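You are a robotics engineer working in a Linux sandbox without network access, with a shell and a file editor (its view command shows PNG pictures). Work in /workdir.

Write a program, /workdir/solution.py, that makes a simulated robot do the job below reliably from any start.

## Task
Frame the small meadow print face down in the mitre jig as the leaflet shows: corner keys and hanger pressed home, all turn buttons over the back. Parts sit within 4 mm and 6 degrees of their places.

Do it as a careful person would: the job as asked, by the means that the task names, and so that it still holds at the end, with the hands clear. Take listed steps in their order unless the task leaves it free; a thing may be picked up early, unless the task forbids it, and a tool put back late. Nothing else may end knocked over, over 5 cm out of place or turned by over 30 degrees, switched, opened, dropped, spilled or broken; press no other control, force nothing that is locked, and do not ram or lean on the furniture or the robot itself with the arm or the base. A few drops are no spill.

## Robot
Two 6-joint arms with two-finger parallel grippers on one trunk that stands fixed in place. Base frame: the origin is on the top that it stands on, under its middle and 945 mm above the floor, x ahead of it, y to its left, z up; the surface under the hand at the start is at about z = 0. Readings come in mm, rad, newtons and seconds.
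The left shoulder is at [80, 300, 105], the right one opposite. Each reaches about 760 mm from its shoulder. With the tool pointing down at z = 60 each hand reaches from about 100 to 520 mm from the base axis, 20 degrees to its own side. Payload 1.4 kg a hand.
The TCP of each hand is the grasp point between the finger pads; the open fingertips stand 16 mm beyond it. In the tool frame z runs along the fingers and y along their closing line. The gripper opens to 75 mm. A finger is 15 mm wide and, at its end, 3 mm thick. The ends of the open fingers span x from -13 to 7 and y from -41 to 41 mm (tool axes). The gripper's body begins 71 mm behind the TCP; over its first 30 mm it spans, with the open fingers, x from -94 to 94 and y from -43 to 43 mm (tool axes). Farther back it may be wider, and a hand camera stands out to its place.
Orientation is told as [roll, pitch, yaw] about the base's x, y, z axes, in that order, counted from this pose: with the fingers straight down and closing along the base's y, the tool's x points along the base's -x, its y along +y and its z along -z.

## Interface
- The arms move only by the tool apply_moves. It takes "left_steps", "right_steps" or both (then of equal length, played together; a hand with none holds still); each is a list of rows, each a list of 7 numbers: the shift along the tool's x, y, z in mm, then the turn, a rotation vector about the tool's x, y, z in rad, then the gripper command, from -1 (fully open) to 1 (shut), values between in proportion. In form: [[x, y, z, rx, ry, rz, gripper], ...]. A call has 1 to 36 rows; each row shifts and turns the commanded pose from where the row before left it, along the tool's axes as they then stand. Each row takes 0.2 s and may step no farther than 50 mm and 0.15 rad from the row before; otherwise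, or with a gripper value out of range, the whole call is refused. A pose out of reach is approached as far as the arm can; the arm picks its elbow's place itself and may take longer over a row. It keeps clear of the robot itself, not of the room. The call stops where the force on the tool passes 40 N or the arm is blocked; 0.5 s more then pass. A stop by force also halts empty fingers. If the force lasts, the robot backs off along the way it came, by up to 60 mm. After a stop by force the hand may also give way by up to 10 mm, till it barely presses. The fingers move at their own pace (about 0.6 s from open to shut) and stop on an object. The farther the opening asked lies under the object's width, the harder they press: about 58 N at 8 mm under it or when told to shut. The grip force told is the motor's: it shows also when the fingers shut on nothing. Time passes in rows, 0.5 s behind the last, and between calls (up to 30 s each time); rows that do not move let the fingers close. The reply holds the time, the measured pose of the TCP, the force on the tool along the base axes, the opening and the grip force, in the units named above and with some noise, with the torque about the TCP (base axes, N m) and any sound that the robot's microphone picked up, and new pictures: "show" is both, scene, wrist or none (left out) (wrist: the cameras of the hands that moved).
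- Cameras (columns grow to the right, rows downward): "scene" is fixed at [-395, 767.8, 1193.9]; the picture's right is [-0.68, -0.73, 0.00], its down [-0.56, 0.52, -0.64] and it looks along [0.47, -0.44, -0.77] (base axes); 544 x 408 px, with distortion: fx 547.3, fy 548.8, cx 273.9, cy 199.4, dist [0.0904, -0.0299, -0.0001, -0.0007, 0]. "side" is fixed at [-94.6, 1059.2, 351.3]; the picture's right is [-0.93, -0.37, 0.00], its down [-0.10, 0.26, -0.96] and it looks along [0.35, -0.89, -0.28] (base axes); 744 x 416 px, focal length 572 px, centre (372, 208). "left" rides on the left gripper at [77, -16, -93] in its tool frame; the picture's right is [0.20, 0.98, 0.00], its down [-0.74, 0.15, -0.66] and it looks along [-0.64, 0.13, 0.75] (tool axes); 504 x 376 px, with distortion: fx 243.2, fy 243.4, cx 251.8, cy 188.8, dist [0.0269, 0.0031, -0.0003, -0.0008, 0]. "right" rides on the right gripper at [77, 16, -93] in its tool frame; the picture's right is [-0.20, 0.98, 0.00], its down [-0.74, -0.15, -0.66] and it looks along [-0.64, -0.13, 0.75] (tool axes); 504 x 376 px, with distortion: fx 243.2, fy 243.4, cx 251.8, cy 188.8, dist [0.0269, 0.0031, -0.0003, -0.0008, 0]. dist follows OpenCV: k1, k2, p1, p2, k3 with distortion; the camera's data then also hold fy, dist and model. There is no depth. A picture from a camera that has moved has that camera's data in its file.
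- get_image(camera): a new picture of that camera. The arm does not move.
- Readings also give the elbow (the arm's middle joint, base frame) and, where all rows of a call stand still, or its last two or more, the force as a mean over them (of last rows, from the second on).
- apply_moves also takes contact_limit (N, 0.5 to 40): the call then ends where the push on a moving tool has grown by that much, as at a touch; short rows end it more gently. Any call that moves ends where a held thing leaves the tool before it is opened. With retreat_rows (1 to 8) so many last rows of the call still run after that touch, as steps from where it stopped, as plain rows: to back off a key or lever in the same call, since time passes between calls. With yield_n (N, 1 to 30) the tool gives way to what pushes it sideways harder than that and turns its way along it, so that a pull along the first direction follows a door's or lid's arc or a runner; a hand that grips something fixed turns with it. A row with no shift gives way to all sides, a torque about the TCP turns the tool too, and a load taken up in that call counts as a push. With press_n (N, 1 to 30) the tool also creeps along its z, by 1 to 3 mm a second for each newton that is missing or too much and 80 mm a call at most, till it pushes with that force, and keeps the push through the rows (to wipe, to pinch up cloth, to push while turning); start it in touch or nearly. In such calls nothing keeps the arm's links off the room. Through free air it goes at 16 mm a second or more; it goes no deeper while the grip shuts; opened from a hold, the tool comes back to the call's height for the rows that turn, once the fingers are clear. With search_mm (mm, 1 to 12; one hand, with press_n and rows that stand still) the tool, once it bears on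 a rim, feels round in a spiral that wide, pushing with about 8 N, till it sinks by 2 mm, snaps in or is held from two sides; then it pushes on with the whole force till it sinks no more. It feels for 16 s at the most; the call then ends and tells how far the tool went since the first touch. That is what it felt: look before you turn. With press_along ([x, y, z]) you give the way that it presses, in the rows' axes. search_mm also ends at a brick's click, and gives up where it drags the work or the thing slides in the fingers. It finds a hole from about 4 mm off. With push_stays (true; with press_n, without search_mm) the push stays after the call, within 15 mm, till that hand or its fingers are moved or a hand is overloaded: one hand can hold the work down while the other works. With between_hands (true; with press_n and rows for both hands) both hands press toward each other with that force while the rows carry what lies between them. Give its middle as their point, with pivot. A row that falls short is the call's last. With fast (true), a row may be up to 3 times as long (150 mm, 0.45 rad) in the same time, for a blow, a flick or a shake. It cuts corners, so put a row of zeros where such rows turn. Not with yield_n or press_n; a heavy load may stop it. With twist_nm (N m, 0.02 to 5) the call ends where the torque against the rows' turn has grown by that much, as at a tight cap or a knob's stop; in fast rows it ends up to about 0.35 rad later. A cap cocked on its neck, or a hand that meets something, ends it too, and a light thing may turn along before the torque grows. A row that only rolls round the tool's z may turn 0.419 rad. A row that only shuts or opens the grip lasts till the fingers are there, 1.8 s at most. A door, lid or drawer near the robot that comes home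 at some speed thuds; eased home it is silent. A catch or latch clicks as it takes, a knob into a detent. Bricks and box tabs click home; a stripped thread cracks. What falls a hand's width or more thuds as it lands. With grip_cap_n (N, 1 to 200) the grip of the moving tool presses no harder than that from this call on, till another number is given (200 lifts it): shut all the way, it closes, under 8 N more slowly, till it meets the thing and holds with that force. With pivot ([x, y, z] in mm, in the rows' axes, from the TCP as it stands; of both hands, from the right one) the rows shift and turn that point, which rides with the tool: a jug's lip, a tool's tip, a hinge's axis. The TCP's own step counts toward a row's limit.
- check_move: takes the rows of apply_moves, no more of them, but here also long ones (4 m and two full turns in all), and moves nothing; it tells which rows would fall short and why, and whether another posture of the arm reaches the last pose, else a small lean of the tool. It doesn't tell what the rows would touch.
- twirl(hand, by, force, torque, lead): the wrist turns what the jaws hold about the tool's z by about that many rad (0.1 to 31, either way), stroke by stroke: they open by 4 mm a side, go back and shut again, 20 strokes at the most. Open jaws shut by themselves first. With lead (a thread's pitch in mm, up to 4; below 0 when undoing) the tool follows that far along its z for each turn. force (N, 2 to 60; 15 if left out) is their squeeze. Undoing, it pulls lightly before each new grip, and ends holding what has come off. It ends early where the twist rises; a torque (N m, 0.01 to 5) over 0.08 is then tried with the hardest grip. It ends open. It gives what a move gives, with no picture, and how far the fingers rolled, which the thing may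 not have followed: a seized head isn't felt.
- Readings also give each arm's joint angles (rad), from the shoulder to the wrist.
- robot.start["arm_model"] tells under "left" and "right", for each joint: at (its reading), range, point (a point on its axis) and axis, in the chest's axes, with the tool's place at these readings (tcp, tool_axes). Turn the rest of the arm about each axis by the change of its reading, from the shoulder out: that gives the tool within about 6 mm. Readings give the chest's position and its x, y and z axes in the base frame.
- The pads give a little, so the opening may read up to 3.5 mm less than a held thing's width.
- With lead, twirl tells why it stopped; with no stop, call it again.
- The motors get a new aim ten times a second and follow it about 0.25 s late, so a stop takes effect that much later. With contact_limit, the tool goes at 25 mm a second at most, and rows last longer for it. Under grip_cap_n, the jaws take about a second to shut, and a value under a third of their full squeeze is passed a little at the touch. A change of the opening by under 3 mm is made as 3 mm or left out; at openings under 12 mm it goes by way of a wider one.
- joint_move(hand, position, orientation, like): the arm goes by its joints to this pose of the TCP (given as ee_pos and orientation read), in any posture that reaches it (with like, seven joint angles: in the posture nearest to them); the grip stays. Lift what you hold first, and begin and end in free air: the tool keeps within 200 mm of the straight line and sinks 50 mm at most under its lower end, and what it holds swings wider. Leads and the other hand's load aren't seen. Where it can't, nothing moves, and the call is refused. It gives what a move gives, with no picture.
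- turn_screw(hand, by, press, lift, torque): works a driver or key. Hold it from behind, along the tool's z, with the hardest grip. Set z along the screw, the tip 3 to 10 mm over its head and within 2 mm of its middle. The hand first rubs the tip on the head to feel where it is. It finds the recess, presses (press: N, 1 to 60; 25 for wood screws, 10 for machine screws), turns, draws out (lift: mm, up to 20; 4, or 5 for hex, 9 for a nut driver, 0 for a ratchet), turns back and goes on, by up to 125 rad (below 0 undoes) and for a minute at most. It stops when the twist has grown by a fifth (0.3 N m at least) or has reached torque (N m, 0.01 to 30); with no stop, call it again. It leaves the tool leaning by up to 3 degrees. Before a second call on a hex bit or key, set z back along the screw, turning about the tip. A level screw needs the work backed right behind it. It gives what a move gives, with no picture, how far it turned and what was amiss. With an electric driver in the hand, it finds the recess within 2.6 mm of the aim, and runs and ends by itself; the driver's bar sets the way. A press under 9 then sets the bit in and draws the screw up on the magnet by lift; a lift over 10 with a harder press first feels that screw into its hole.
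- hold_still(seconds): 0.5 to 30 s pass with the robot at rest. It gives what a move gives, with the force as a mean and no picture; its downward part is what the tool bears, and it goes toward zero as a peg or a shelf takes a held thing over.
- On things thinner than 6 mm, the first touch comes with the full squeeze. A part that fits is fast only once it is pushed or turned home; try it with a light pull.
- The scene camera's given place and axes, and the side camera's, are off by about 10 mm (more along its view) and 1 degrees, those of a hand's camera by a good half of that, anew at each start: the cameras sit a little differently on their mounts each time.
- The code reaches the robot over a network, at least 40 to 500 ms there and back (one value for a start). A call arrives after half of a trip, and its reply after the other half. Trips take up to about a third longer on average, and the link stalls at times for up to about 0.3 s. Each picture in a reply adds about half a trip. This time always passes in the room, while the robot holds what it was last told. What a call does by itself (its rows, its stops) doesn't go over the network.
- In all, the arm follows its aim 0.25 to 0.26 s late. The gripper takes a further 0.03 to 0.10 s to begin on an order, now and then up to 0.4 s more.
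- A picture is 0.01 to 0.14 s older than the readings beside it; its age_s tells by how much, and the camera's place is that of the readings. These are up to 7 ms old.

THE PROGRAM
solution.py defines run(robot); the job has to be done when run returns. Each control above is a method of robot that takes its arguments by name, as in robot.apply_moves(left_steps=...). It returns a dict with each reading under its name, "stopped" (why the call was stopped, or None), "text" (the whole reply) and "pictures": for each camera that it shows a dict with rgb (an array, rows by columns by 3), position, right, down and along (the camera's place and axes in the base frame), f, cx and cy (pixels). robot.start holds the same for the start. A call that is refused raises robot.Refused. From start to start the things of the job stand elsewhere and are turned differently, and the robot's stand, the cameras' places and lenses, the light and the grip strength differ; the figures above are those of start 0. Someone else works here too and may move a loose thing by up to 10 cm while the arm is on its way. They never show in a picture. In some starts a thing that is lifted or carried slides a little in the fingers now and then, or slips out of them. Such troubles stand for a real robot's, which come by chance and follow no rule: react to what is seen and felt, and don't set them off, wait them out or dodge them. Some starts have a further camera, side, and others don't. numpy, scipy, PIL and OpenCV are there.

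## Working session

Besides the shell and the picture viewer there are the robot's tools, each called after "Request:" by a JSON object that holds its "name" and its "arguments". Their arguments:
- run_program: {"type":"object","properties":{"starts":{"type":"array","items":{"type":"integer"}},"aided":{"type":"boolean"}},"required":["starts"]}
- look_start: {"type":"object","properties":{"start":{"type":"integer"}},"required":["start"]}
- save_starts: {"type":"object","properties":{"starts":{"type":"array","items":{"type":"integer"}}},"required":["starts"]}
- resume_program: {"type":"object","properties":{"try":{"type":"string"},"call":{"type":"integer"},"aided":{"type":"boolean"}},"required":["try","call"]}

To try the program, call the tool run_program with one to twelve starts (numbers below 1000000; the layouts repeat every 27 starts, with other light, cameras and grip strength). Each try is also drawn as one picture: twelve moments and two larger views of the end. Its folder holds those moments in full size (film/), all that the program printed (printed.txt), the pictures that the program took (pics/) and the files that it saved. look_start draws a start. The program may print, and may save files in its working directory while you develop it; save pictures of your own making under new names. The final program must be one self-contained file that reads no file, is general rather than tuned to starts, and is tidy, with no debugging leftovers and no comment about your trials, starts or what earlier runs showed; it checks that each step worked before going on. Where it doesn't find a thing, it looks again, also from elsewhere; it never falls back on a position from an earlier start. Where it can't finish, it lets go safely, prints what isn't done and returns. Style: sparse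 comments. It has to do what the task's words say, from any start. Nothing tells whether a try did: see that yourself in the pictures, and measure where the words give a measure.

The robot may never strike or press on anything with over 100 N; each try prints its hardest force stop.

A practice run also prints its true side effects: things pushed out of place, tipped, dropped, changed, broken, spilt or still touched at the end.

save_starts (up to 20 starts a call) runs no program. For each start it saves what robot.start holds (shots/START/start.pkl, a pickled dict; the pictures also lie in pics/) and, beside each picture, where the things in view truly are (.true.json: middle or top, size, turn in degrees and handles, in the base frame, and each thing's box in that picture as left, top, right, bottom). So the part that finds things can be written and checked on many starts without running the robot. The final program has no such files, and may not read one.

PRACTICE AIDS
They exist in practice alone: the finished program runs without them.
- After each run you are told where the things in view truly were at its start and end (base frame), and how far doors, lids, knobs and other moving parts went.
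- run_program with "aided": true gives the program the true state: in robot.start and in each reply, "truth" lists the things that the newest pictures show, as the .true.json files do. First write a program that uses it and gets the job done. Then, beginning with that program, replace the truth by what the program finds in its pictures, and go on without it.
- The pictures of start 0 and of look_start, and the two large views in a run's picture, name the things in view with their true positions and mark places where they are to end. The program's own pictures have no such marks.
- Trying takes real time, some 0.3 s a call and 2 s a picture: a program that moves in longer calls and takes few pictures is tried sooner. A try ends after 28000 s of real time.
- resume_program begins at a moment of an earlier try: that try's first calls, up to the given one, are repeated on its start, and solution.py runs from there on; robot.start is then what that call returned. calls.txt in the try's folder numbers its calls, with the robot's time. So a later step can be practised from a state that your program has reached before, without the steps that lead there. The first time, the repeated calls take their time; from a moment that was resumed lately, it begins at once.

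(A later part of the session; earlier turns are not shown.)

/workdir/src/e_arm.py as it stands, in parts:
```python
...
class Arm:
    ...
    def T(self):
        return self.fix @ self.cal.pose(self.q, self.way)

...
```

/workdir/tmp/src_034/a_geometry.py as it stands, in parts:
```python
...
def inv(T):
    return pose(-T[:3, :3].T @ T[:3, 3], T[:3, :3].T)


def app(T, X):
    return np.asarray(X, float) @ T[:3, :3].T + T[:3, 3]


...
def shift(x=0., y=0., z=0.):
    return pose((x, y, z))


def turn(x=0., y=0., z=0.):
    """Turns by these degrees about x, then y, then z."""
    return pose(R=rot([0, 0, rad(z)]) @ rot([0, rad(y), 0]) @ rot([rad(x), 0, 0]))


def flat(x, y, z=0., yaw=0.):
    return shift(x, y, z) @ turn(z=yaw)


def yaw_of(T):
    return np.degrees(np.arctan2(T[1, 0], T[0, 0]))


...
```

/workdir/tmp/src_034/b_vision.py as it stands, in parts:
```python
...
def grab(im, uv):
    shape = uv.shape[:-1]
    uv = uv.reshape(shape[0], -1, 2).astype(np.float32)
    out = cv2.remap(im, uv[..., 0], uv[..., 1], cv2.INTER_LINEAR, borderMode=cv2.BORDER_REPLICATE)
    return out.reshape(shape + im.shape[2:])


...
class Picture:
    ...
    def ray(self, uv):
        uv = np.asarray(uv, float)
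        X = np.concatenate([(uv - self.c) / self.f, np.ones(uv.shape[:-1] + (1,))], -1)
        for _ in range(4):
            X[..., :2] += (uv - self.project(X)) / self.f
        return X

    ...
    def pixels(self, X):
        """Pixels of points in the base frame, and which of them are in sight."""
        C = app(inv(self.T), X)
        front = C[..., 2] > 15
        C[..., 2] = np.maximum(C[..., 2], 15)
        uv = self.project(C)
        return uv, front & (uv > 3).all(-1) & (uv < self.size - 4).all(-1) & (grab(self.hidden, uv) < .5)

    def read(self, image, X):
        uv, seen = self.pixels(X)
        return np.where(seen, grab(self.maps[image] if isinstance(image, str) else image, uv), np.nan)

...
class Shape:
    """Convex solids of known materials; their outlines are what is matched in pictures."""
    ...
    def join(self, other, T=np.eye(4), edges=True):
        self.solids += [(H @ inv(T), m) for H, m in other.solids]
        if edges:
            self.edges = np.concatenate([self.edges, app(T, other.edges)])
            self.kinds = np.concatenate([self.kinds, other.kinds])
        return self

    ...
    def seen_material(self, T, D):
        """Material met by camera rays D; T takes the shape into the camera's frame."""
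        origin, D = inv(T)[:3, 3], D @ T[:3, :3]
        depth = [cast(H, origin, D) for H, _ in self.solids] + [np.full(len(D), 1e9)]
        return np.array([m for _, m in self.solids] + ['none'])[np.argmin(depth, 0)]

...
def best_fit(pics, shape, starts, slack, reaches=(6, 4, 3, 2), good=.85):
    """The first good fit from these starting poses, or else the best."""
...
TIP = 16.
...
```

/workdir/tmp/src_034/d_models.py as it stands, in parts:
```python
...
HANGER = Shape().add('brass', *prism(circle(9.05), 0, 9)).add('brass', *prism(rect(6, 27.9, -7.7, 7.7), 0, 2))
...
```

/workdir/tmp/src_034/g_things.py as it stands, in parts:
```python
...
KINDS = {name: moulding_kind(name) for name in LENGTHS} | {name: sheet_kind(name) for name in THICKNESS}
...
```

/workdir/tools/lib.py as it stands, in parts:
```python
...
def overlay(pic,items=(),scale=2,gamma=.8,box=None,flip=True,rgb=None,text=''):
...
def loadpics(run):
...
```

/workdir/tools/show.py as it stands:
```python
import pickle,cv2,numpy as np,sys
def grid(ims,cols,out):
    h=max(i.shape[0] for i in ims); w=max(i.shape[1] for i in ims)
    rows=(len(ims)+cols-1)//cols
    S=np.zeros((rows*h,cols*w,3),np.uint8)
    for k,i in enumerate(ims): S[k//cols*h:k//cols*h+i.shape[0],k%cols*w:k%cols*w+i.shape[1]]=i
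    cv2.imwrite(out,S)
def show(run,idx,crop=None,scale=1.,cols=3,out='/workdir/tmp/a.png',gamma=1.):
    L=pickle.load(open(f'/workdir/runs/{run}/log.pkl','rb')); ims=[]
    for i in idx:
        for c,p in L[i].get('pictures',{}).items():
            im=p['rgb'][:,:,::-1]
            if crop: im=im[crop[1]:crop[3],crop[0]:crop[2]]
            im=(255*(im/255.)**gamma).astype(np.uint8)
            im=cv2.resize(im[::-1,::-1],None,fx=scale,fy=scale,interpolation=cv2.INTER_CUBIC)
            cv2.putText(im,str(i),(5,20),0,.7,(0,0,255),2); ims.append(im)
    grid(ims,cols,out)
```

View /workdir/tmp/a.png

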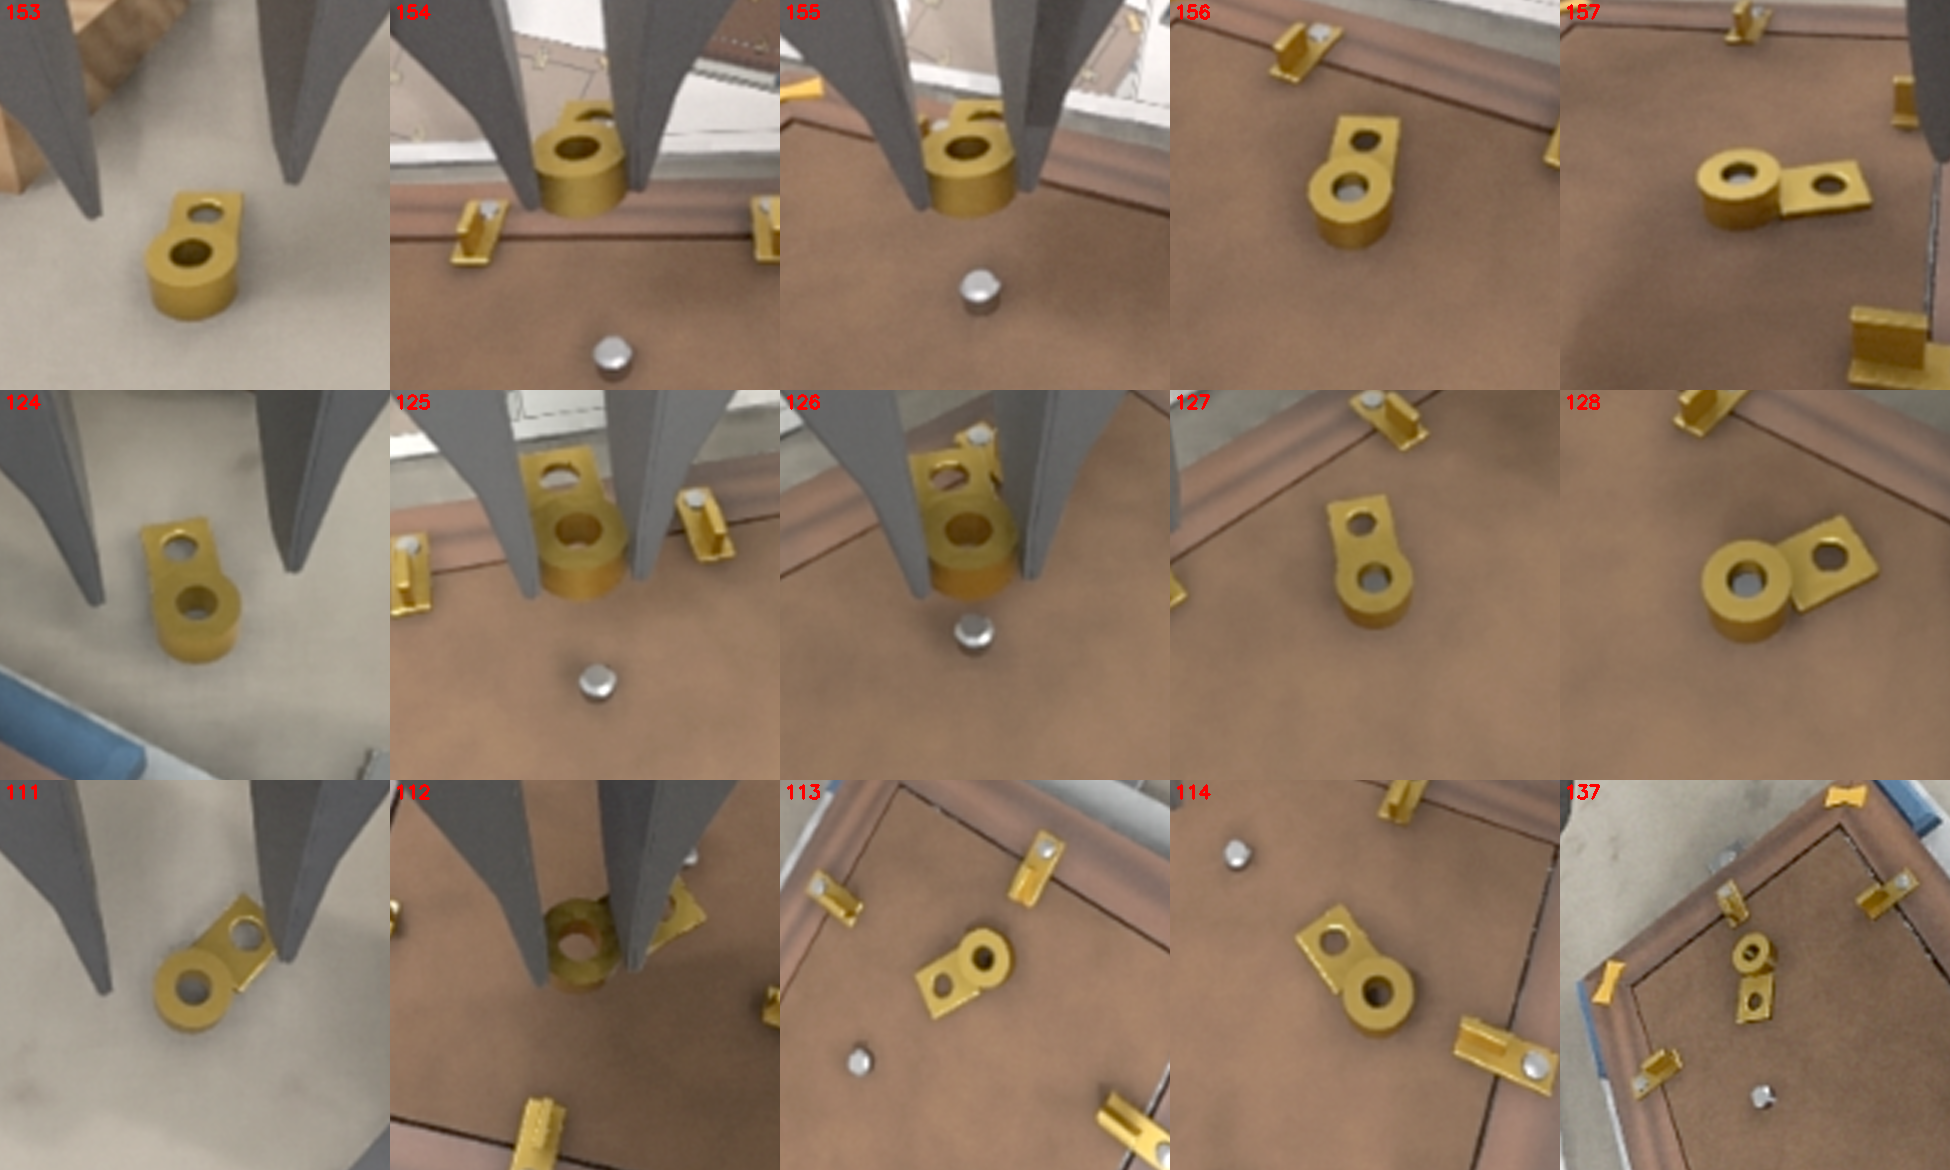

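```bash
cd /workdir && cat > tmp/t_hang.py <<'E'
exec(open('/workdir/tools/lib.py').read())
import re,os
def cases():
    out=[]
    for f in sorted(glob.glob('/workdir/runs/0[23][0-9]_*/log.txt')):
        run=f.split('/')[-2]; i=None
        if run<'024': continue
        for l in open(f):
            m=re.match(r'\[\d+ p(\d+)\] plan (\w+) .*?\] [\d.]+ (left|right) (\d+)',l)
            if m: i=int(m.group(4)) if m.group(2)=='hanger' else None; first=True
            m=re.match(r'\[\d+ p(\d+)\] hold (.*)',l)
            if m and i is not None and i<KINDS['hanger'].exact and first: out.append((run,int(m.group(1)),i,m.group(2))); first=False
    return out
def iou(pic,shape,T,c):
    r=int(30*pic.f[0]/app(inv(pic.T),c)[2])
    uv=(pic.pixels(c[None])[0].round()+np.stack(np.meshgrid(*[np.arange(-r,r+1,2)]*2),-1)).reshape(-1,2)
    uv=uv[(uv>=0).all(1)&(uv<pic.size).all(1)]; uv=uv[grab(pic.hidden,uv)<.5]
    inside=shape.seen_material(inv(pic.T)@T,pic.ray(uv))!='none'; b=grab(pic.maps['brass'],uv)
    return np.minimum(inside,b).sum()/(np.maximum(inside,b).sum()+1)
if __name__=='__main__':
  ims=[]
  for run,k,i,txt in cases():
    pic=loadpics(run)[k]; G=KINDS['hanger'].grasps[i][1]; tool=pic.T@inv(pic.mount); T=tool@inv(G); hand=G
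    pads = T @ flat(*app(hand, (0, 0, TIP - 4)), yaw_of(hand @ turn(z=90)) + 90)
    shape=Shape().join(HANGER,inv(pads)@T); row=[]
    for a in (0,12,-12,24,-24,36,-36):
        f=best_fit([pic],shape,[T@turn(z=a)@inv(T)@pads@shift(x) for x in (0,-3,3)],[2,.2,.8,.2,.6,5],good=.9)
        row.append((round(yaw_of(inv(pads)@f.T)),round(f.share,2),f.count,round(iou(pic,shape,f.T,app(T,(8,0,4))),2)))
        if a==0: ims.append(overlay(pic,[(shape,f.T)],scale=2.5,gamma=.7,text=run[:3]+'_'+run[9:],box=(app(T,(8,0,4)),55)))
    print(run,i,txt.split()[-1],*['%d:%.2f/%d/%.2f'%r for r in row])
  grid(ims,7,'/workdir/tmp/a.png')
E
rm tmp/a.png; python tmp/t_hang.py
```

```text
024_start2 0 0.64] 1:0.93/67/0.45 1:0.94/68/0.45 0:0.94/67/0.45 21:0.76/38/0.36 -33:0.82/42/0.38 36:0.80/39/0.33 -33:0.84/43/0.38
028_start19 0 0.43] 4:0.58/42/0.47 11:0.53/35/0.47 -8:0.51/40/0.47 21:0.54/29/0.47 -30:0.49/30/0.46 33:0.52/27/0.44 -31:0.53/33/0.46
028_start19 15 -4.89] -5:0.90/57/0.67 11:0.85/41/0.55 -19:0.74/57/0.63 24:0.70/37/0.51 -19:0.71/55/0.63 35:0.61/39/0.46 -42:0.74/46/0.56
028_start26 4 1.68] 2:0.81/61/0.62 19:0.53/39/0.59 -3:0.71/51/0.60 23:0.61/42/0.58 -28:0.65/32/0.47 33:0.60/34/0.52 -33:0.62/30/0.46
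028_start4 0 ] 2:0.97/65/0.49 2:0.97/65/0.49 -11:0.74/56/0.49 32:0.77/40/0.38 -32:0.84/47/0.43 33:0.77/40/0.38 -32:0.84/47/0.43
028_start5 15 1.13] 1:1.00/67/0.61 1:1.00/67/0.61 -12:0.62/51/0.58 25:0.76/41/0.49 -20:0.65/53/0.58 34:0.72/42/0.45 -34:0.69/46/0.52
029_start12 29 -10.19] -9:0.75/79/0.56 14:0.38/46/0.42 -10:0.82/88/0.57 22:0.46/51/0.37 -22:0.42/46/0.48 31:0.29/32/0.30 -32:0.37/44/0.43
029_start25 0 ] 1:0.92/65/0.53 1:0.96/68/0.53 -15:0.75/54/0.52 32:0.82/42/0.41 -33:0.89/47/0.46 35:0.85/44/0.40 -33:0.89/47/0.46
029_start3 0 0.55] 0:0.96/69/0.48 13:0.76/59/0.49 -3:0.85/57/0.47 34:0.84/47/0.43 -29:0.91/42/0.39 34:0.84/47/0.43 -33:0.77/41/0.38
029_start7 2 -0.66] -1:0.93/40/0.47 11:0.91/39/0.45 -16:0.98/41/0.45 22:0.90/37/0.43 -23:0.91/39/0.44 35:0.78/36/0.40 -25:0.93/39/0.43
029_start9 5 0.28] 0:0.84/87/0.63 11:0.51/52/0.55 -6:0.48/54/0.58 22:0.43/44/0.49 -22:0.39/47/0.49 34:0.47/48/0.41 -36:0.42/43/0.38
029_start9 0 -1.72] -2:0.89/65/0.48 -2:0.92/65/0.47 -2:0.89/65/0.48 28:0.69/34/0.36 -23:0.66/44/0.45 32:0.67/35/0.36 -36:0.77/40/0.40
034_start1 0 -0.76] -1:0.91/64/0.48 -1:0.91/64/0.48 -12:0.70/53/0.47 30:0.76/39/0.37 -22:0.70/46/0.46 34:0.71/37/0.37 -35:0.85/44/0.42
034_start29 0 1.16] 1:0.95/80/0.46 2:0.77/65/0.44 -12:0.65/56/0.44 31:0.82/41/0.36 -34:0.82/47/0.38 35:0.88/45/0.35 -34:0.84/46/0.38
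034_start37 2 -1.15] -1:0.93/54/0.52 14:0.90/45/0.48 -5:0.91/52/0.51 17:0.88/45/0.48 -22:0.88/45/0.50 36:0.74/42/0.43 -38:0.84/41/0.47
034_start41 9 -1.26] -1:0.81/102/0.65 11:0.45/50/0.55 -14:0.38/42/0.55 21:0.31/34/0.50 -21:0.33/38/0.50 34:0.35/39/0.40 -37:0.33/37/0.38
034_start43 24 ] 2:0.82/86/0.54 15:0.37/39/0.46 -11:0.40/42/0.46 22:0.33/38/0.42 -28:0.42/45/0.36 38:0.31/33/0.34 -37:0.34/31/0.33
034_start6 0 -0.51] -1:0.94/79/0.53 0:0.93/78/0.53 -13:0.74/62/0.52 27:0.88/44/0.42 -22:0.72/50/0.49 35:0.83/45/0.41 -34:0.83/49/0.45
034_start8 6 1.37] 1:0.91/98/0.54 14:0.53/60/0.47 -11:0.54/57/0.46 22:0.53/56/0.43 -22:0.46/49/0.40 38:0.45/47/0.34 -35:0.44/46/0.32
034_start8 0 -0.35] 0:0.95/79/0.49 0:0.95/79/0.49 -13:0.71/58/0.47 17:0.74/43/0.41 -22:0.74/50/0.46 32:0.80/41/0.38 -35:0.81/43/0.41
038_start27 12 -22.72] 0:0.96/53/0.47 11:0.88/49/0.46 -12:0.87/40/0.44 21:0.79/42/0.45 -22:0.91/39/0.42 35:0.81/39/0.42 -35:0.78/39/0.41
038_start41 9 -0.16] 0:0.81/105/0.66 12:0.45/51/0.55 -11:0.42/48/0.56 23:0.37/41/0.48 -23:0.34/44/0.48 35:0.31/39/0.40 -36:0.32/36/0.38
038_start42 0 -0.36] 2:0.46/33/0.43 6:0.54/35/0.43 -8:0.41/32/0.43 24:0.57/27/0.42 -28:0.47/30/0.42 27:0.50/23/0.42 -31:0.48/29/0.43
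038_start71 0 25.87] 1:0.77/62/0.46 17:0.72/44/0.40 -12:0.63/50/0.46 26:0.83/39/0.38 -32:0.82/46/0.42 29:0.75/36/0.39 -32:0.80/45/0.42
038_start72 2 0.23] 0:0.96/52/0.48 16:0.91/41/0.44 -5:0.87/45/0.48 22:0.90/38/0.43 -21:0.85/46/0.46 34:0.80/39/0.41 -23:0.88/44/0.46
038_start74 24 2.19] 2:0.79/84/0.64 12:0.47/49/0.55 -13:0.43/46/0.51 24:0.38/44/0.47 -28:0.42/52/0.40 37:0.36/38/0.38 -36:0.45/53/0.33
```

View /workdir/tmp/a.png

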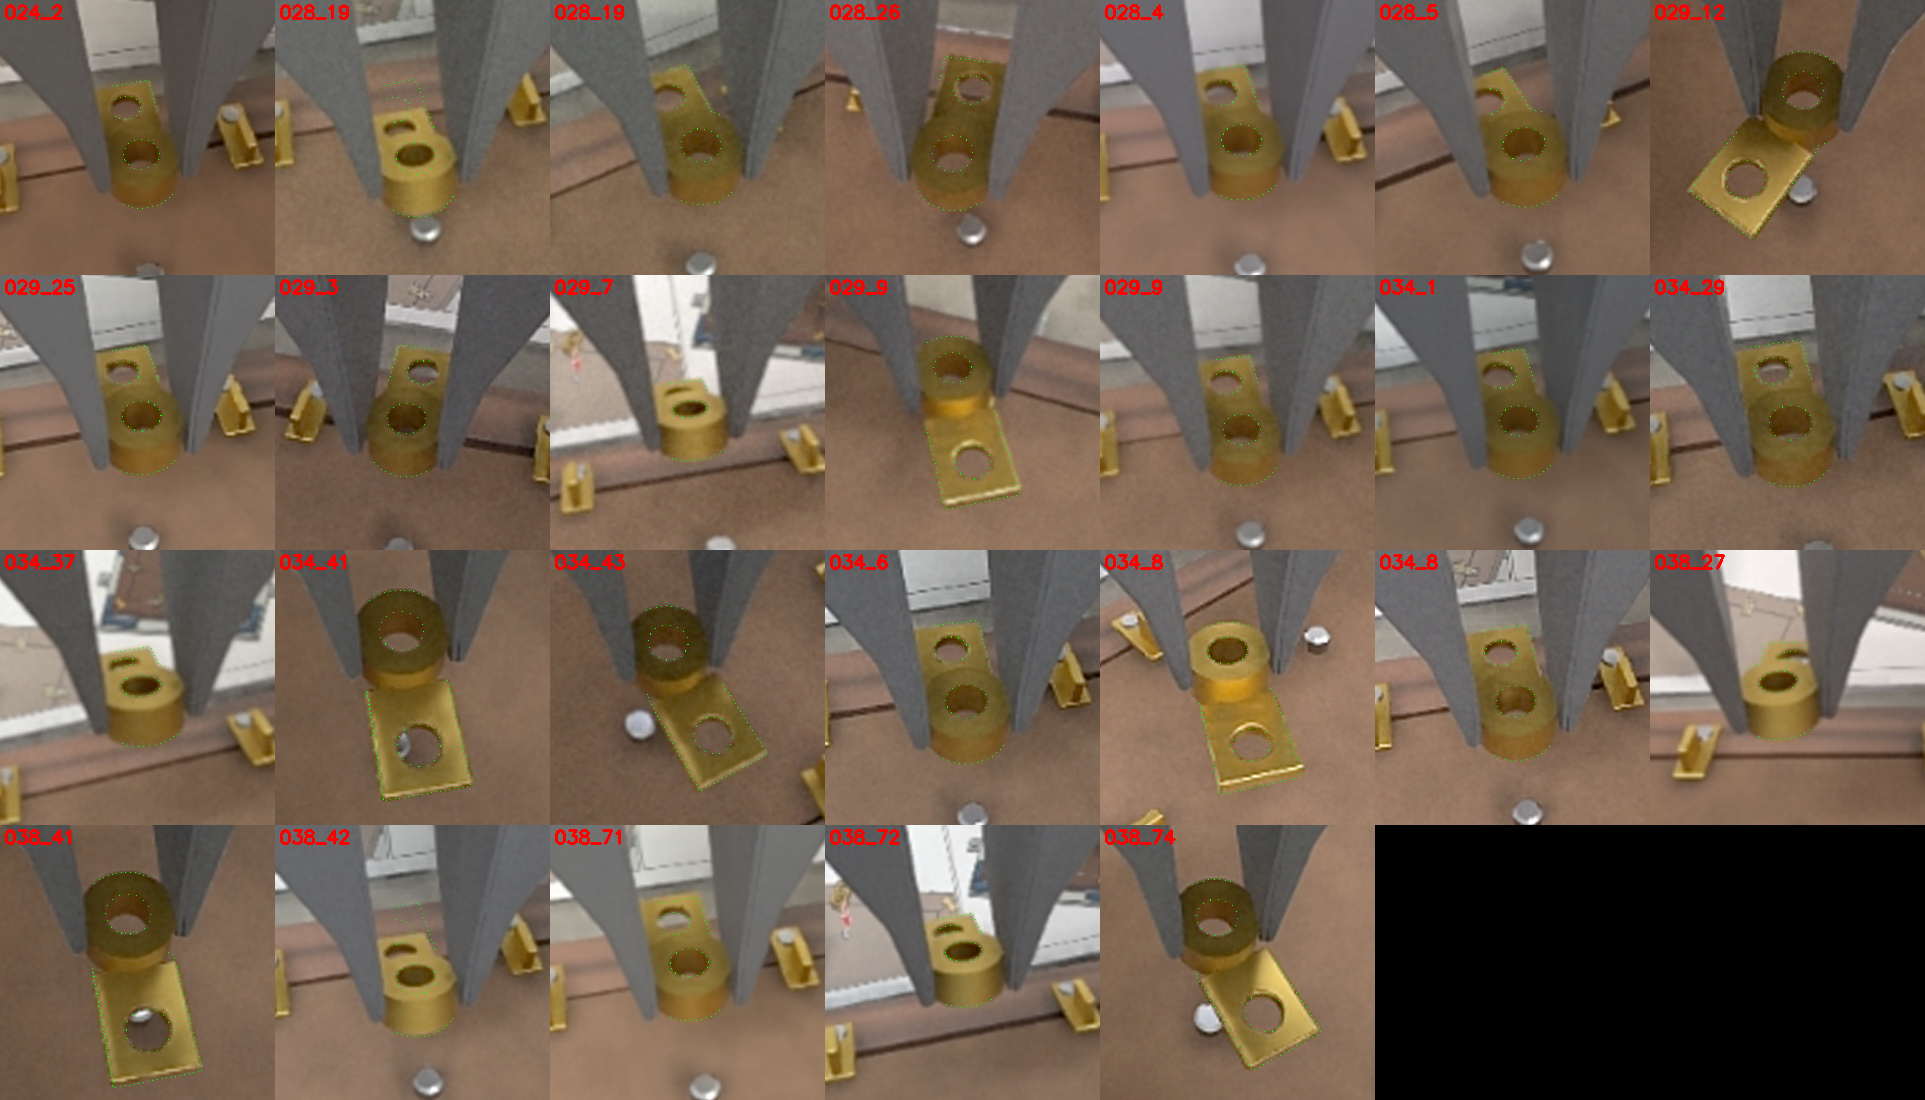

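```bash
cd /workdir && ls && wc -l src/*.py && ls runs | tail -12
```

```text
__pycache__
build.sh
dev
pics
runs
shots
solution.py
src
start0
tmp
tools
   106 src/a_geometry.py
   300 src/b_vision.py
    98 src/c_kinematics.py
    78 src/d_models.py
   361 src/e_arm.py
   124 src/f_job.py
   175 src/g_things.py
   409 src/h_handling.py
    99 src/i_frame.py
   234 src/j_sheets.py
   123 src/k_finish.py
    62 src/z_dev.py
  2169 total
035_start42
036_start42
037_start41
038_start27
038_start41
038_start42
038_start65
038_start71
038_start72
038_start74
038_start75
038_start78
```

```bash
cd /workdir && cat src/h_handling.py
```

```text
# ---------------------------------------------------------------- picking and placing

class Lost(Failed):
    """A part is not where it was."""


class Handler(Station):
    """Keeps track of the loose parts and carries them."""

    def __init__(self, robot):
        super().__init__(robot)
        self.things, self.rack, self.racked, self.floor = [], None, {}, PLATE_TOP

    def put(self, thing, T):
        thing.T = T
        self.obstacles[thing] = thing.box()
        if thing not in self.things:
            self.things.append(thing)

    def forget(self, thing):
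        self.things.remove(thing)
        del self.obstacles[thing]

    def named(self, *names):
        return [thing for thing in self.things if thing.kind.name in names]

    def scene(self, thing, T):
        """The thing's shape at T among whatever may hide it."""
        held = [arm.load for arm in self.arms]
        others = [(t.kind.shape, t.T) for t in self.things if t is not thing and t not in held and t.distance(T[:3, 3]) < 170]
        return thing.kind.shape.among(T, others + [(JIG, self.jig)] * bool(norm(T[:2, 3] - self.jig[:2, 3]) < 200))

    def level_at(self, p):
        x, y, _ = abs(app(inv(self.jig), p))
        if any(thing.placed and thing.distance([*p[:2], JIG_LEVEL + LIP]) < -3 for thing in self.named(*LENGTHS)):
            return JIG_LEVEL + DEPTH
        return JIG_LEVEL + self.floor if x < 60 and y < 86 else JIG_LEVEL if x < 108 and y < 135 else 0.

    def ground(self, pic, uv):
        """Height of the ground under a small brass part at this pixel; None where the brass belongs to something else."""
        fixed = [app(self.jig @ slot, (x, 2, 0)) for name, slot in SIDES.values() for x in PIVOTS[name]]
        fixed += [thing.T[:3, 3] for thing in self.named('key') if thing.placed]
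        if norm((pic.on_level(uv, JIG_LEVEL + DEPTH + 3) - fixed)[:, :2], axis=1).min() < 21:
            return None
        if self.floor == PLATE_TOP and norm((pic.on_level(uv, JIG_LEVEL + PLATE_TOP) - self.jig[:3, 3])[:2]) < 28:
            return None
        levels = JIG_LEVEL + DEPTH, JIG_LEVEL + self.floor, JIG_LEVEL
        level = next((z for z in levels if self.level_at(pic.on_level(uv, z + 7)) == z), 0.)
        ball = np.array([[*pic.on_level(uv, level + 7), 0]])
        return level if box_gaps(ball, [self.obstacles['leaflet'], self.obstacles['holder']]).min() > 0 else None

    def spot(self, pics, names):
        """Adds the parts of these sorts that are new in the pictures; gives the brass patches that it saw."""
        long = names[0] in LENGTHS
        patches = [] if long else [p for p in brass_patches(pics[-1], self.ground) if -20 < p[0] < 600 and abs(p[1] - self.jig[1, 3]) < 620]
        for thing in spot_mouldings(pics, self.jig) if long else filter(None, (spot_small(pics[-1], p) for p in patches)):
            rivals = [other for other in self.named(*(LENGTHS if long else SMALL)) if other.distance(thing.T[:3, 3]) < 9]
            if -20 < thing.T[0, 3] < 600 and all(not other.placed and other.score < thing.score for other in rivals):
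                for other in rivals:
                    self.forget(other)
                self.put(thing, thing.T)
        return patches

    def find_rack(self):
        self.racked = self.racked or {name: Thing(KINDS[name], None) for name in THICKNESS}
        x, y = (420, self.jig[1, 3] - 350) if self.rack is None else self.rack[:2, 3] - [25, 10]
        for aside, heading in (0, 0), (100, 15), (-100, -10), (0, 25), (0, -25), (200, 0), (-200, 0):
            fit = spot_rack(self.right.view(np.array([x, y + aside, 40.]), 340, heading, 15, 15), self.racked)
            if fit:
                say('rack', fit.share, fit.count, fit.T[:3, 3], yaw_of(fit.T))
                return self.set_rack(lying(fit.T, 0))
        if self.rack is None:
            raise Failed('the sheets were not found')

    def set_rack(self, T):
        self.rack = T
        self.obstacles.pop('unseen', None)
        self.obstacles['holder'] = box(T, -60, 60, -95, 95, 0, 26)
        for name, thing in self.racked.items():
            self.put(thing, T @ in_rack(name))
            self.obstacles[thing] = box(thing.T, *(thing.kind.extent + np.array([0, 5, -6, 6, -3, 3])))

    def vantages(self, arm, cells):
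        """Poses from which this arm's camera looks at the bench, each with how well it shows each cell."""
        pic, found = Picture(arm.picture.data, arm.mount, OPEN), []
        for _ in range(700):
            x, y, heading, tilt, roll, distance = self.random.uniform((80, -150, -115, -15, -35, 270), (480, 680, 115, 40, 35, 370))
            target = np.array([x, y * arm.side, 0])
            T = arm.viewpoint(target, distance, arm.heading_to(target) + heading, tilt, roll)
            q = arm.joints(T)
            if margin(q) > .05 and T[2, 3] > 150 and arm.clearance(q, OPEN, other=False) > 25:
                pic.T = T @ arm.mount
                rays = cells - pic.T[:3, 3]
                seen = pic.pixels(cells)[1] & ~covered(rays, moved(pose(-pic.T[:3, 3]), arm.balls(q)[LINKS]))
                if self.racked:
                    M, half = box(self.rack, -90, 90, -82, 78, 0, 134)
                    seen &= cast(np.c_[np.vstack([np.eye(3), -np.eye(3)]), -np.tile(half, 2)] @ M, pic.T[:3, 3], rays) > 1
                found.append((arm, T, seen * ramp(norm(rays, axis=1), 470, 380) * ramp(-rays[:, 2] / norm(rays, axis=1), .55, .75)))
        return found

    def close_look(self, p):
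        for arm in sorted(self.arms, key=lambda arm: abs(p[1] - 300 * arm.side)):
            with suppress(Failed):
                return [arm.view(p, 210)]
        return []

    def search(self, wanted, near, spread=230.):
        """Looks over the bench, first around a place, till the wanted number of each sort is known."""
        cells = np.array([(x, y, 10.) for x in range(20, 620, 25) for y in range(-690, 760, 25)])
        cells = cells[(abs(app(inv(self.jig), cells)[:, :2] - [400, 0]) > [270, 220]).any(1)]
        weight = np.exp(-.5 * (norm((cells - near)[:, :2], axis=1) / spread) ** 2) + .01
        pics, vantages, patches, followed = [], [], [], []
        while any(len(self.named(name)) < n for name, n in wanted.items()):
            if len(pics) == 28:
                raise Failed('not found: ' + ', '.join(name for name, n in wanted.items() if len(self.named(name)) < n))
            patches = [p for p in patches if all(thing.distance(p) > 14 for thing in self.named(*SMALL))
                       and all(norm(p - q) > 30 for q in followed)]
            if patches and len(followed) < len(pics) / 2:
                followed.append(min(patches, key=lambda p: norm(p - near)))
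                say('patch', followed[-1])
                pics += self.close_look(followed[-1])
            else:
                vantages = vantages or [v for arm in self.arms for v in self.vantages(arm, cells)]
                arm, T, seen = vantages.pop(int(np.argmax([v[2] @ weight for v in vantages])))
                arm.gap = OPEN
                arm.travel(T)
                pics.append(self.look(arm))
                weight *= 1 - .85 * seen
            patches += self.spot(pics[-6:], list(wanted))

    def look(self, arm):
        """A picture; if the jig is in it, it corrects the arm's idea of where it is."""
        pic = arm.look()
        if self.calibrated and norm(pic.T[:3, 3] - self.jig[:3, 3]) < 330:
            for holder in self.arms:
                if holder.load:
                    holder.load.T = holder.T @ holder.hold
            others = [(t.kind.shape, t.T) for t in self.things if t.distance(self.jig[:3, 3]) < 170]
            fit = Fit([pic], JIG.among(self.jig, others), self.jig, [.7, .7, .5, .1, .1, .12], (5, 3, 2, 2))
            say('anchor', fit.share, fit.count, tw(inv(self.jig) @ fit.T))
            if fit.share > .6 and fit.share * fit.count > 28:
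                arm.fix = self.jig @ inv(fit.T) @ arm.fix
                pic.T = arm.T @ arm.mount
        return pic

    def refit(self, thing, pics, slack=(5, 5, 1.2, .5, .5, 5)):
        starts = [thing.T @ shift(x) for x in (0, -4, 4, -9, 9)]
        fit = best_fit(pics, self.scene(thing, thing.T), starts, slack, (10, 7, 5, 3, 2))
        say('refit', fit.share, fit.count, tw(inv(thing.T) @ fit.T))
        return fit.T if fit.share > .55 and fit.count > 14 else None

    def grips(self, thing, T, among=None):
        """Cost of each grip, an arm and the number of a grasp, by which the thing can be taken or left at T."""
        costs, skip = {}, (thing, *self.beneath(T))
        for arm, i in itertools.product(self.arms, range(len(thing.kind.grasps))) if among is None else among:
            cost, G = thing.kind.grasps[i]
            q = arm.joints(T @ G)
            spare = margin(q) if margin(q) < .02 else min(margin(q), margin(arm.joints(shift(z=22) @ T @ G)))
            if spare > .02:
                room = arm.clearance(q, thing.kind.width + 14, skip, False)
                if room > 1:
                    costs[arm, i] = cost + .15 / min(spare, .3) + 18 / min(room, 9) - 1.5
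        return costs

    def beneath(self, T):
        """The obstacles on which a thing at T may rest."""
        return 'low', 'bench', *('plate', 'jig', *(t for t in self.named(*THICKNESS) if t.placed)) * bool(T[2, 3] > JIG_LEVEL / 2)

    def rests(self, thing, on_plate):
        """Free places to change the grip at: on the jig's centre plate, or on the bench beside the jig."""
        if not on_plate:
            side = np.sign(thing.T[1, 3] - self.jig[1, 3])
            places = [flat(x, side * y, -JIG_LEVEL, yaw) for x in (-60, 10) for y in (200, 270, 340) for yaw in range(0, 360, 20)]
        elif thing.kind.name in LENGTHS:
            places = [flat(0, y, PLATE_TOP, yaw) for y in (0, 12, 24, 38, -24) for yaw in range(0, 360, 15)]
        else:
            places = [flat(x, y, self.floor, yaw) for x, y in ((0, 55), (0, -55), (-30, -45), (-30, 45)) for yaw in range(0, 360, 30)]
        skip = thing, *self.beneath(self.jig @ places[0])
        boxes = [b for name, b in self.obstacles.items() if name not in skip]
        return [self.jig @ T for T in places if box_gaps(moved(self.jig @ T, thing.kind.balls), boxes).min() > (4 if on_plate else 15)]

    def plan(self, thing, goal, failed):
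        """Cost, grip and end of the first carry on the best way to the goal, and whether it is the last."""
        starts = {grip: cost + 6 * failed[grip] for grip, cost in self.grips(thing, thing.T).items()}
        exact = list(itertools.product(self.arms, range(thing.kind.exact)))
        starts = {grip: cost for grip, cost in starts.items() if grip in exact or cost < min(starts.values()) + 2}
        onward, rests = {}, []

        def offer(T, grips, extra, last):
            for grip, cost in grips.items():
                if grip not in onward or cost + extra < onward[grip][0]:
                    onward[grip] = cost + extra, T, last

        def best(grips):
            ways = [(cost + onward[grip][0], grip, *onward[grip][1:]) for grip, cost in grips.items() if grip in onward]
            return min(ways, key=lambda way: way[0], default=(np.inf, None, None, False))

        for angle in thing.kind.turns:
            offer(goal @ turn(z=angle), self.grips(thing, goal @ turn(z=angle), exact), 0, True)
        for on_plate, any_grip, enough in (True, False, 12), (False, False, 25), (True, True, 999), (False, True, 999):
            if not starts or best(starts)[0] < enough:
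                break
            among = list(dict.fromkeys([*starts, *(exact if any_grip else onward)]))
            rests += [(T, self.grips(thing, T, among)) for T in self.rests(thing, on_plate)]
            for T, grips in rests * 2:
                offer(T, grips, 7 + best(grips)[0], False)
        return best(starts)

    def pick(self, arm, thing, i):
        """Looks again from close by and grips; False if the thing lies elsewhere now."""
        kind, G = thing.kind, thing.kind.grasps[i][1]
        hover = arm.above(thing.T @ G, 60)
        arm.gap = OPEN if arm.room(hover, OPEN) > 8 else kind.width + 15
        arm.travel(hover)
        for height in (16,) if kind.name in LENGTHS else (20, 16):
            T = self.refit(thing, [self.look(arm)])
            if T is None:
                raise Lost(f'the {kind.name} is gone')
            distance, angle = apart(T, thing.T)
            level = self.level_at(T[:3, 3])
            self.put(thing, lying(T, (T[2, 3] + level) / 2) if abs(T[2, 3] - level) < 4 and T[2, 2] > np.cos(rad(2)) else T)
            if distance > 9 or angle > 12:
                return False
            goal = thing.T @ G
            arm.gap = kind.width + 15
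            arm.move(shift(z=height) @ goal)
        arm.settle(shift(z=16) @ goal, 1.5, 3, 1.5, tries=4)
        arm.move(goal)
        arm.settle(goal, 1, 1, 1.5, tries=4)
        if apart(arm.T, goal)[0] < 3.5:
            hold = inv(arm.T) @ thing.T
            arm.fingers(0)
            say('grip', arm.opening, tw(inv(goal) @ arm.T))
            if (-4.5 < arm.opening - kind.width < 2) if i < kind.exact else (5 < arm.opening < 26):
                arm.load, arm.hold = thing, squared(hold, G)
                arm.lift(65)
                return True
            arm.fingers(kind.width + 15)
        arm.lift(60)
        raise Lost(f'the {kind.name} was missed')

    def check_hold(self, arm):
        """Measures how the load sits in the fingers; gives the picture."""
        thing = arm.load
        if arm.opening < thing.kind.width / 4:
            raise Slipped(f'the {thing.kind.name} slipped out')
        pic = self.look(arm)
        T, hand = arm.T @ arm.hold, inv(arm.hold)
        pads = T @ flat(*app(hand, (0, 0, TIP - 4)), yaw_of(hand @ turn(z=90)) + 90)
        spins = (0, 12, -12, 24, -24, 36, -36) if thing.kind.name == 'hanger' else (0,)
        spin = 5 if len(spins) > 1 else .2
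        shape = Shape().join(thing.kind.shape, inv(pads) @ T)
        starts = [T @ turn(z=a) @ inv(T) @ pads @ shift(x) for x in (0, -3, 3) for a in spins]
        firm = thing.kind.name == 'key'
        fit = best_fit([pic], shape, starts, [2, .2, .35 if firm else .8, .2, .2 if firm else .6, spin], good=.9)
        if fit.share < .75:
            tilts = (0,) if firm else (0, -10, 10, -20, 20)
            starts = [pads @ shift(z=z) @ turn(y=a) for a in tilts for z in (-2, -5, -8)]
            slid = best_fit([pic], shape, starts, [1.5, .2, 3, .2, 1 if firm else 8, spin], (11, 7, 5, 3, 2))
            x, _, z = app(inv(pads), slid.T[:3, 3])
            fit = slid if slid.share > fit.share + .08 and abs(x) < 4 and -11 < z < 2.5 else fit
        say('hold', fit.share, fit.count, tw(inv(pads) @ fit.T))
        if fit.share > .5:
            arm.hold = inv(arm.T) @ fit.T @ inv(pads) @ T
        return pic

    def let_go(self, arm, T):
        thing = arm.load
        arm.fingers(thing.kind.width + 11)
        arm.load = None
        self.put(thing, T)

    def bear(self, arm, T, across=None, **tolerances):
        """Takes the load straight to this pose, closely if a tolerance is given; gives its offset from it."""
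        arm.move(T @ inv(arm.hold), 8)
        if across:
            arm.settle(T @ inv(arm.hold), across, point=arm.hold[:3, 3], **tolerances)
        return self.offset(arm, T)

    def offset(self, arm, T):
        error = inv(T) @ arm.T @ arm.hold
        say('offset', tw(error), arm.force)
        return error[:3, 3]

    def stand_back(self, arm, thing):
        """Rises from a thing that was let go, and looks from two sides how it lies."""
        arm.lift(25)
        arm.gap = OPEN
        arm.lift(35)
        pics, middle = [self.look(arm)], thing.T[:3, 3]
        heading = yaw_of(arm.T @ pose(R=DOWN))
        heading += 75 * np.sign(wrap(arm.heading_to(middle) - heading))
        pics.append(arm.view(middle, 150 + thing.kind.extent[1] / 2, heading, 10))
        T = self.refit(thing, pics, (3, 3, 3, 3, 3, 3))
        if T is None:
            raise Lost(f'the {thing.kind.name} is not where it was put')
        self.put(thing, T)

    def point_at(self, at):
        """Brings the shut fingertips of the better placed hand over a point; gives the arm and its pose on the point."""
        options = []
        for arm, aside, pitch in itertools.product(self.arms, (0, 35, -35), (0, 15, 30)):
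            T = grasp(*at, arm.heading_to(at) + aside, pitch)
            spare = min(margin(arm.joints(shift(z=z) @ T)) for z in (-30, 40))
            if spare > .05:
                options.append((10 * min(spare, .25) + min(arm.room(shift(z=30) @ T, 0), 20) / 5 - pitch / 15 - abs(aside) / 60, arm, T))
        if not options:
            raise Failed('the frame is out of reach')
        _, arm, T = max(options, key=lambda option: option[0])
        arm.gap = OPEN
        arm.travel(shift(z=40) @ T)
        self.look(arm)
        arm.fingers(0)
        return arm, T

    def set_down(self, arm, goal):
        thing = arm.load
        self.bear(arm, shift(z=7) @ goal, 1.5, height=3, angle=1.5, tries=3)
        self.bear(arm, shift(z=-1.5) @ goal)
        self.let_go(arm, lying(arm.T @ arm.hold, goal[2, 3]))
        arm.lift(40)

    def carry(self, arm, goal):
        arm.travel(arm.above(goal @ inv(arm.hold), 45))
        self.check_hold(arm)

    def put_aside(self, arm):
        """Sets the load down at the nearest free place that the arm reaches with it as it is held."""
        thing = arm.load
        for T in sorted(self.rests(thing, True) + self.rests(thing, False), key=lambda T: sum(apart(T, arm.T @ arm.hold))):
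            tool = T @ inv(arm.hold)
            if min(margin(arm.joints(shift(z=z) @ tool)) for z in (0, 30)) > .08 and arm.room(tool, thing.kind.width + 12, self.beneath(T)) > 3:
                self.carry(arm, T)
                return self.set_down(arm, T)
        raise Failed(f'there is no place for the {thing.kind.name}')

    def recover(self, arm, thing, trouble):
        """Frees the hand after a mishap; gives the place where the thing is likeliest to be."""
        try:
            if isinstance(trouble, (Lost, Slipped)):
                raise trouble
            if not arm.load:
                arm.fingers(max(arm.gap, thing.kind.width + 11))
            arm.other.park()
            if arm.clearance(arm.q, other=False) < 5:
                with suppress(Short):
                    arm.lift(35)
            if arm.load:
                self.put_aside(arm)
        except (Lost, Slipped):
            self.forget(thing)
            if arm.load:
                thing.T, arm.load = arm.T, None
        return thing.T[:3, 3]

    def next_carry(self, goals, failed):
        """The first goal to which a way is known, the part for it, and the way."""
        for k, (name, goal) in enumerate(goals):
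            loose = [thing for thing in self.named(name) if not thing.placed]
            loose = [thing for thing in loose if thing.distance(goal[:3, 3]) < 10] or loose
            way, thing = min(((self.plan(thing, goal, failed), thing) for thing in loose), key=lambda pair: pair[0][0])
            if way[0] < np.inf:
                say('plan', name, thing.T[:3, 3], way[0], way[1][0].name, way[1][1], way[2][:3, 3], yaw_of(way[2]), way[3])
                return k, thing, way[1:]

    def fit_all(self, goals, fit_in, near):
        """Brings a part of the named sort to each goal, where fit_in sets it in and tells whether that worked."""
        wanted, failed, spread = Counter(name for name, _ in goals), Counter(), 230.
        for _ in range(8 + 4 * len(goals)):
            self.search(wanted, near, spread)
            found = self.next_carry(goals, failed)
            if not found:
                say('TROUBLE no way', [(t.kind.name, t.T[:3, 3]) for t in self.named(*wanted) if not t.placed])
                failed['no way'] += 1
                if failed['no way'] > 2:
                    break
                for thing in [thing for thing in self.named(*wanted) if not thing.placed]:
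                    self.forget(thing)
                continue
            k, thing, ((arm, i), T, last) = found
            try:
                if self.pick(arm, thing, i):
                    self.carry(arm, T)
                    if not last:
                        self.set_down(arm, T)
                        if i >= thing.kind.exact:
                            self.forget(thing)
                            near, spread = T[:3, 3], 60.
                    elif fit_in(arm, T):
                        thing.placed, failed = True, Counter()
                        del goals[k]
                        if not goals:
                            return
                    else:
                        say('TROUBLE not home')
                        failed[arm, i] += 1
            except Failed as trouble:
                say('TROUBLE', trouble)
                failed[arm, i] += 1
                near, spread = self.recover(arm, thing, trouble), 90.
        raise Failed(f'a {goals[0][0]} could not be fitted')


def squared(hold, G):
    """How a thing sits once the pads have centred and aligned it: only the shifts and the turn in their plane remain."""
    v = untwist(hold @ G)
    return twist(v * [1, 0, 1, 0, 1, 0]) @ inv(G)
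```

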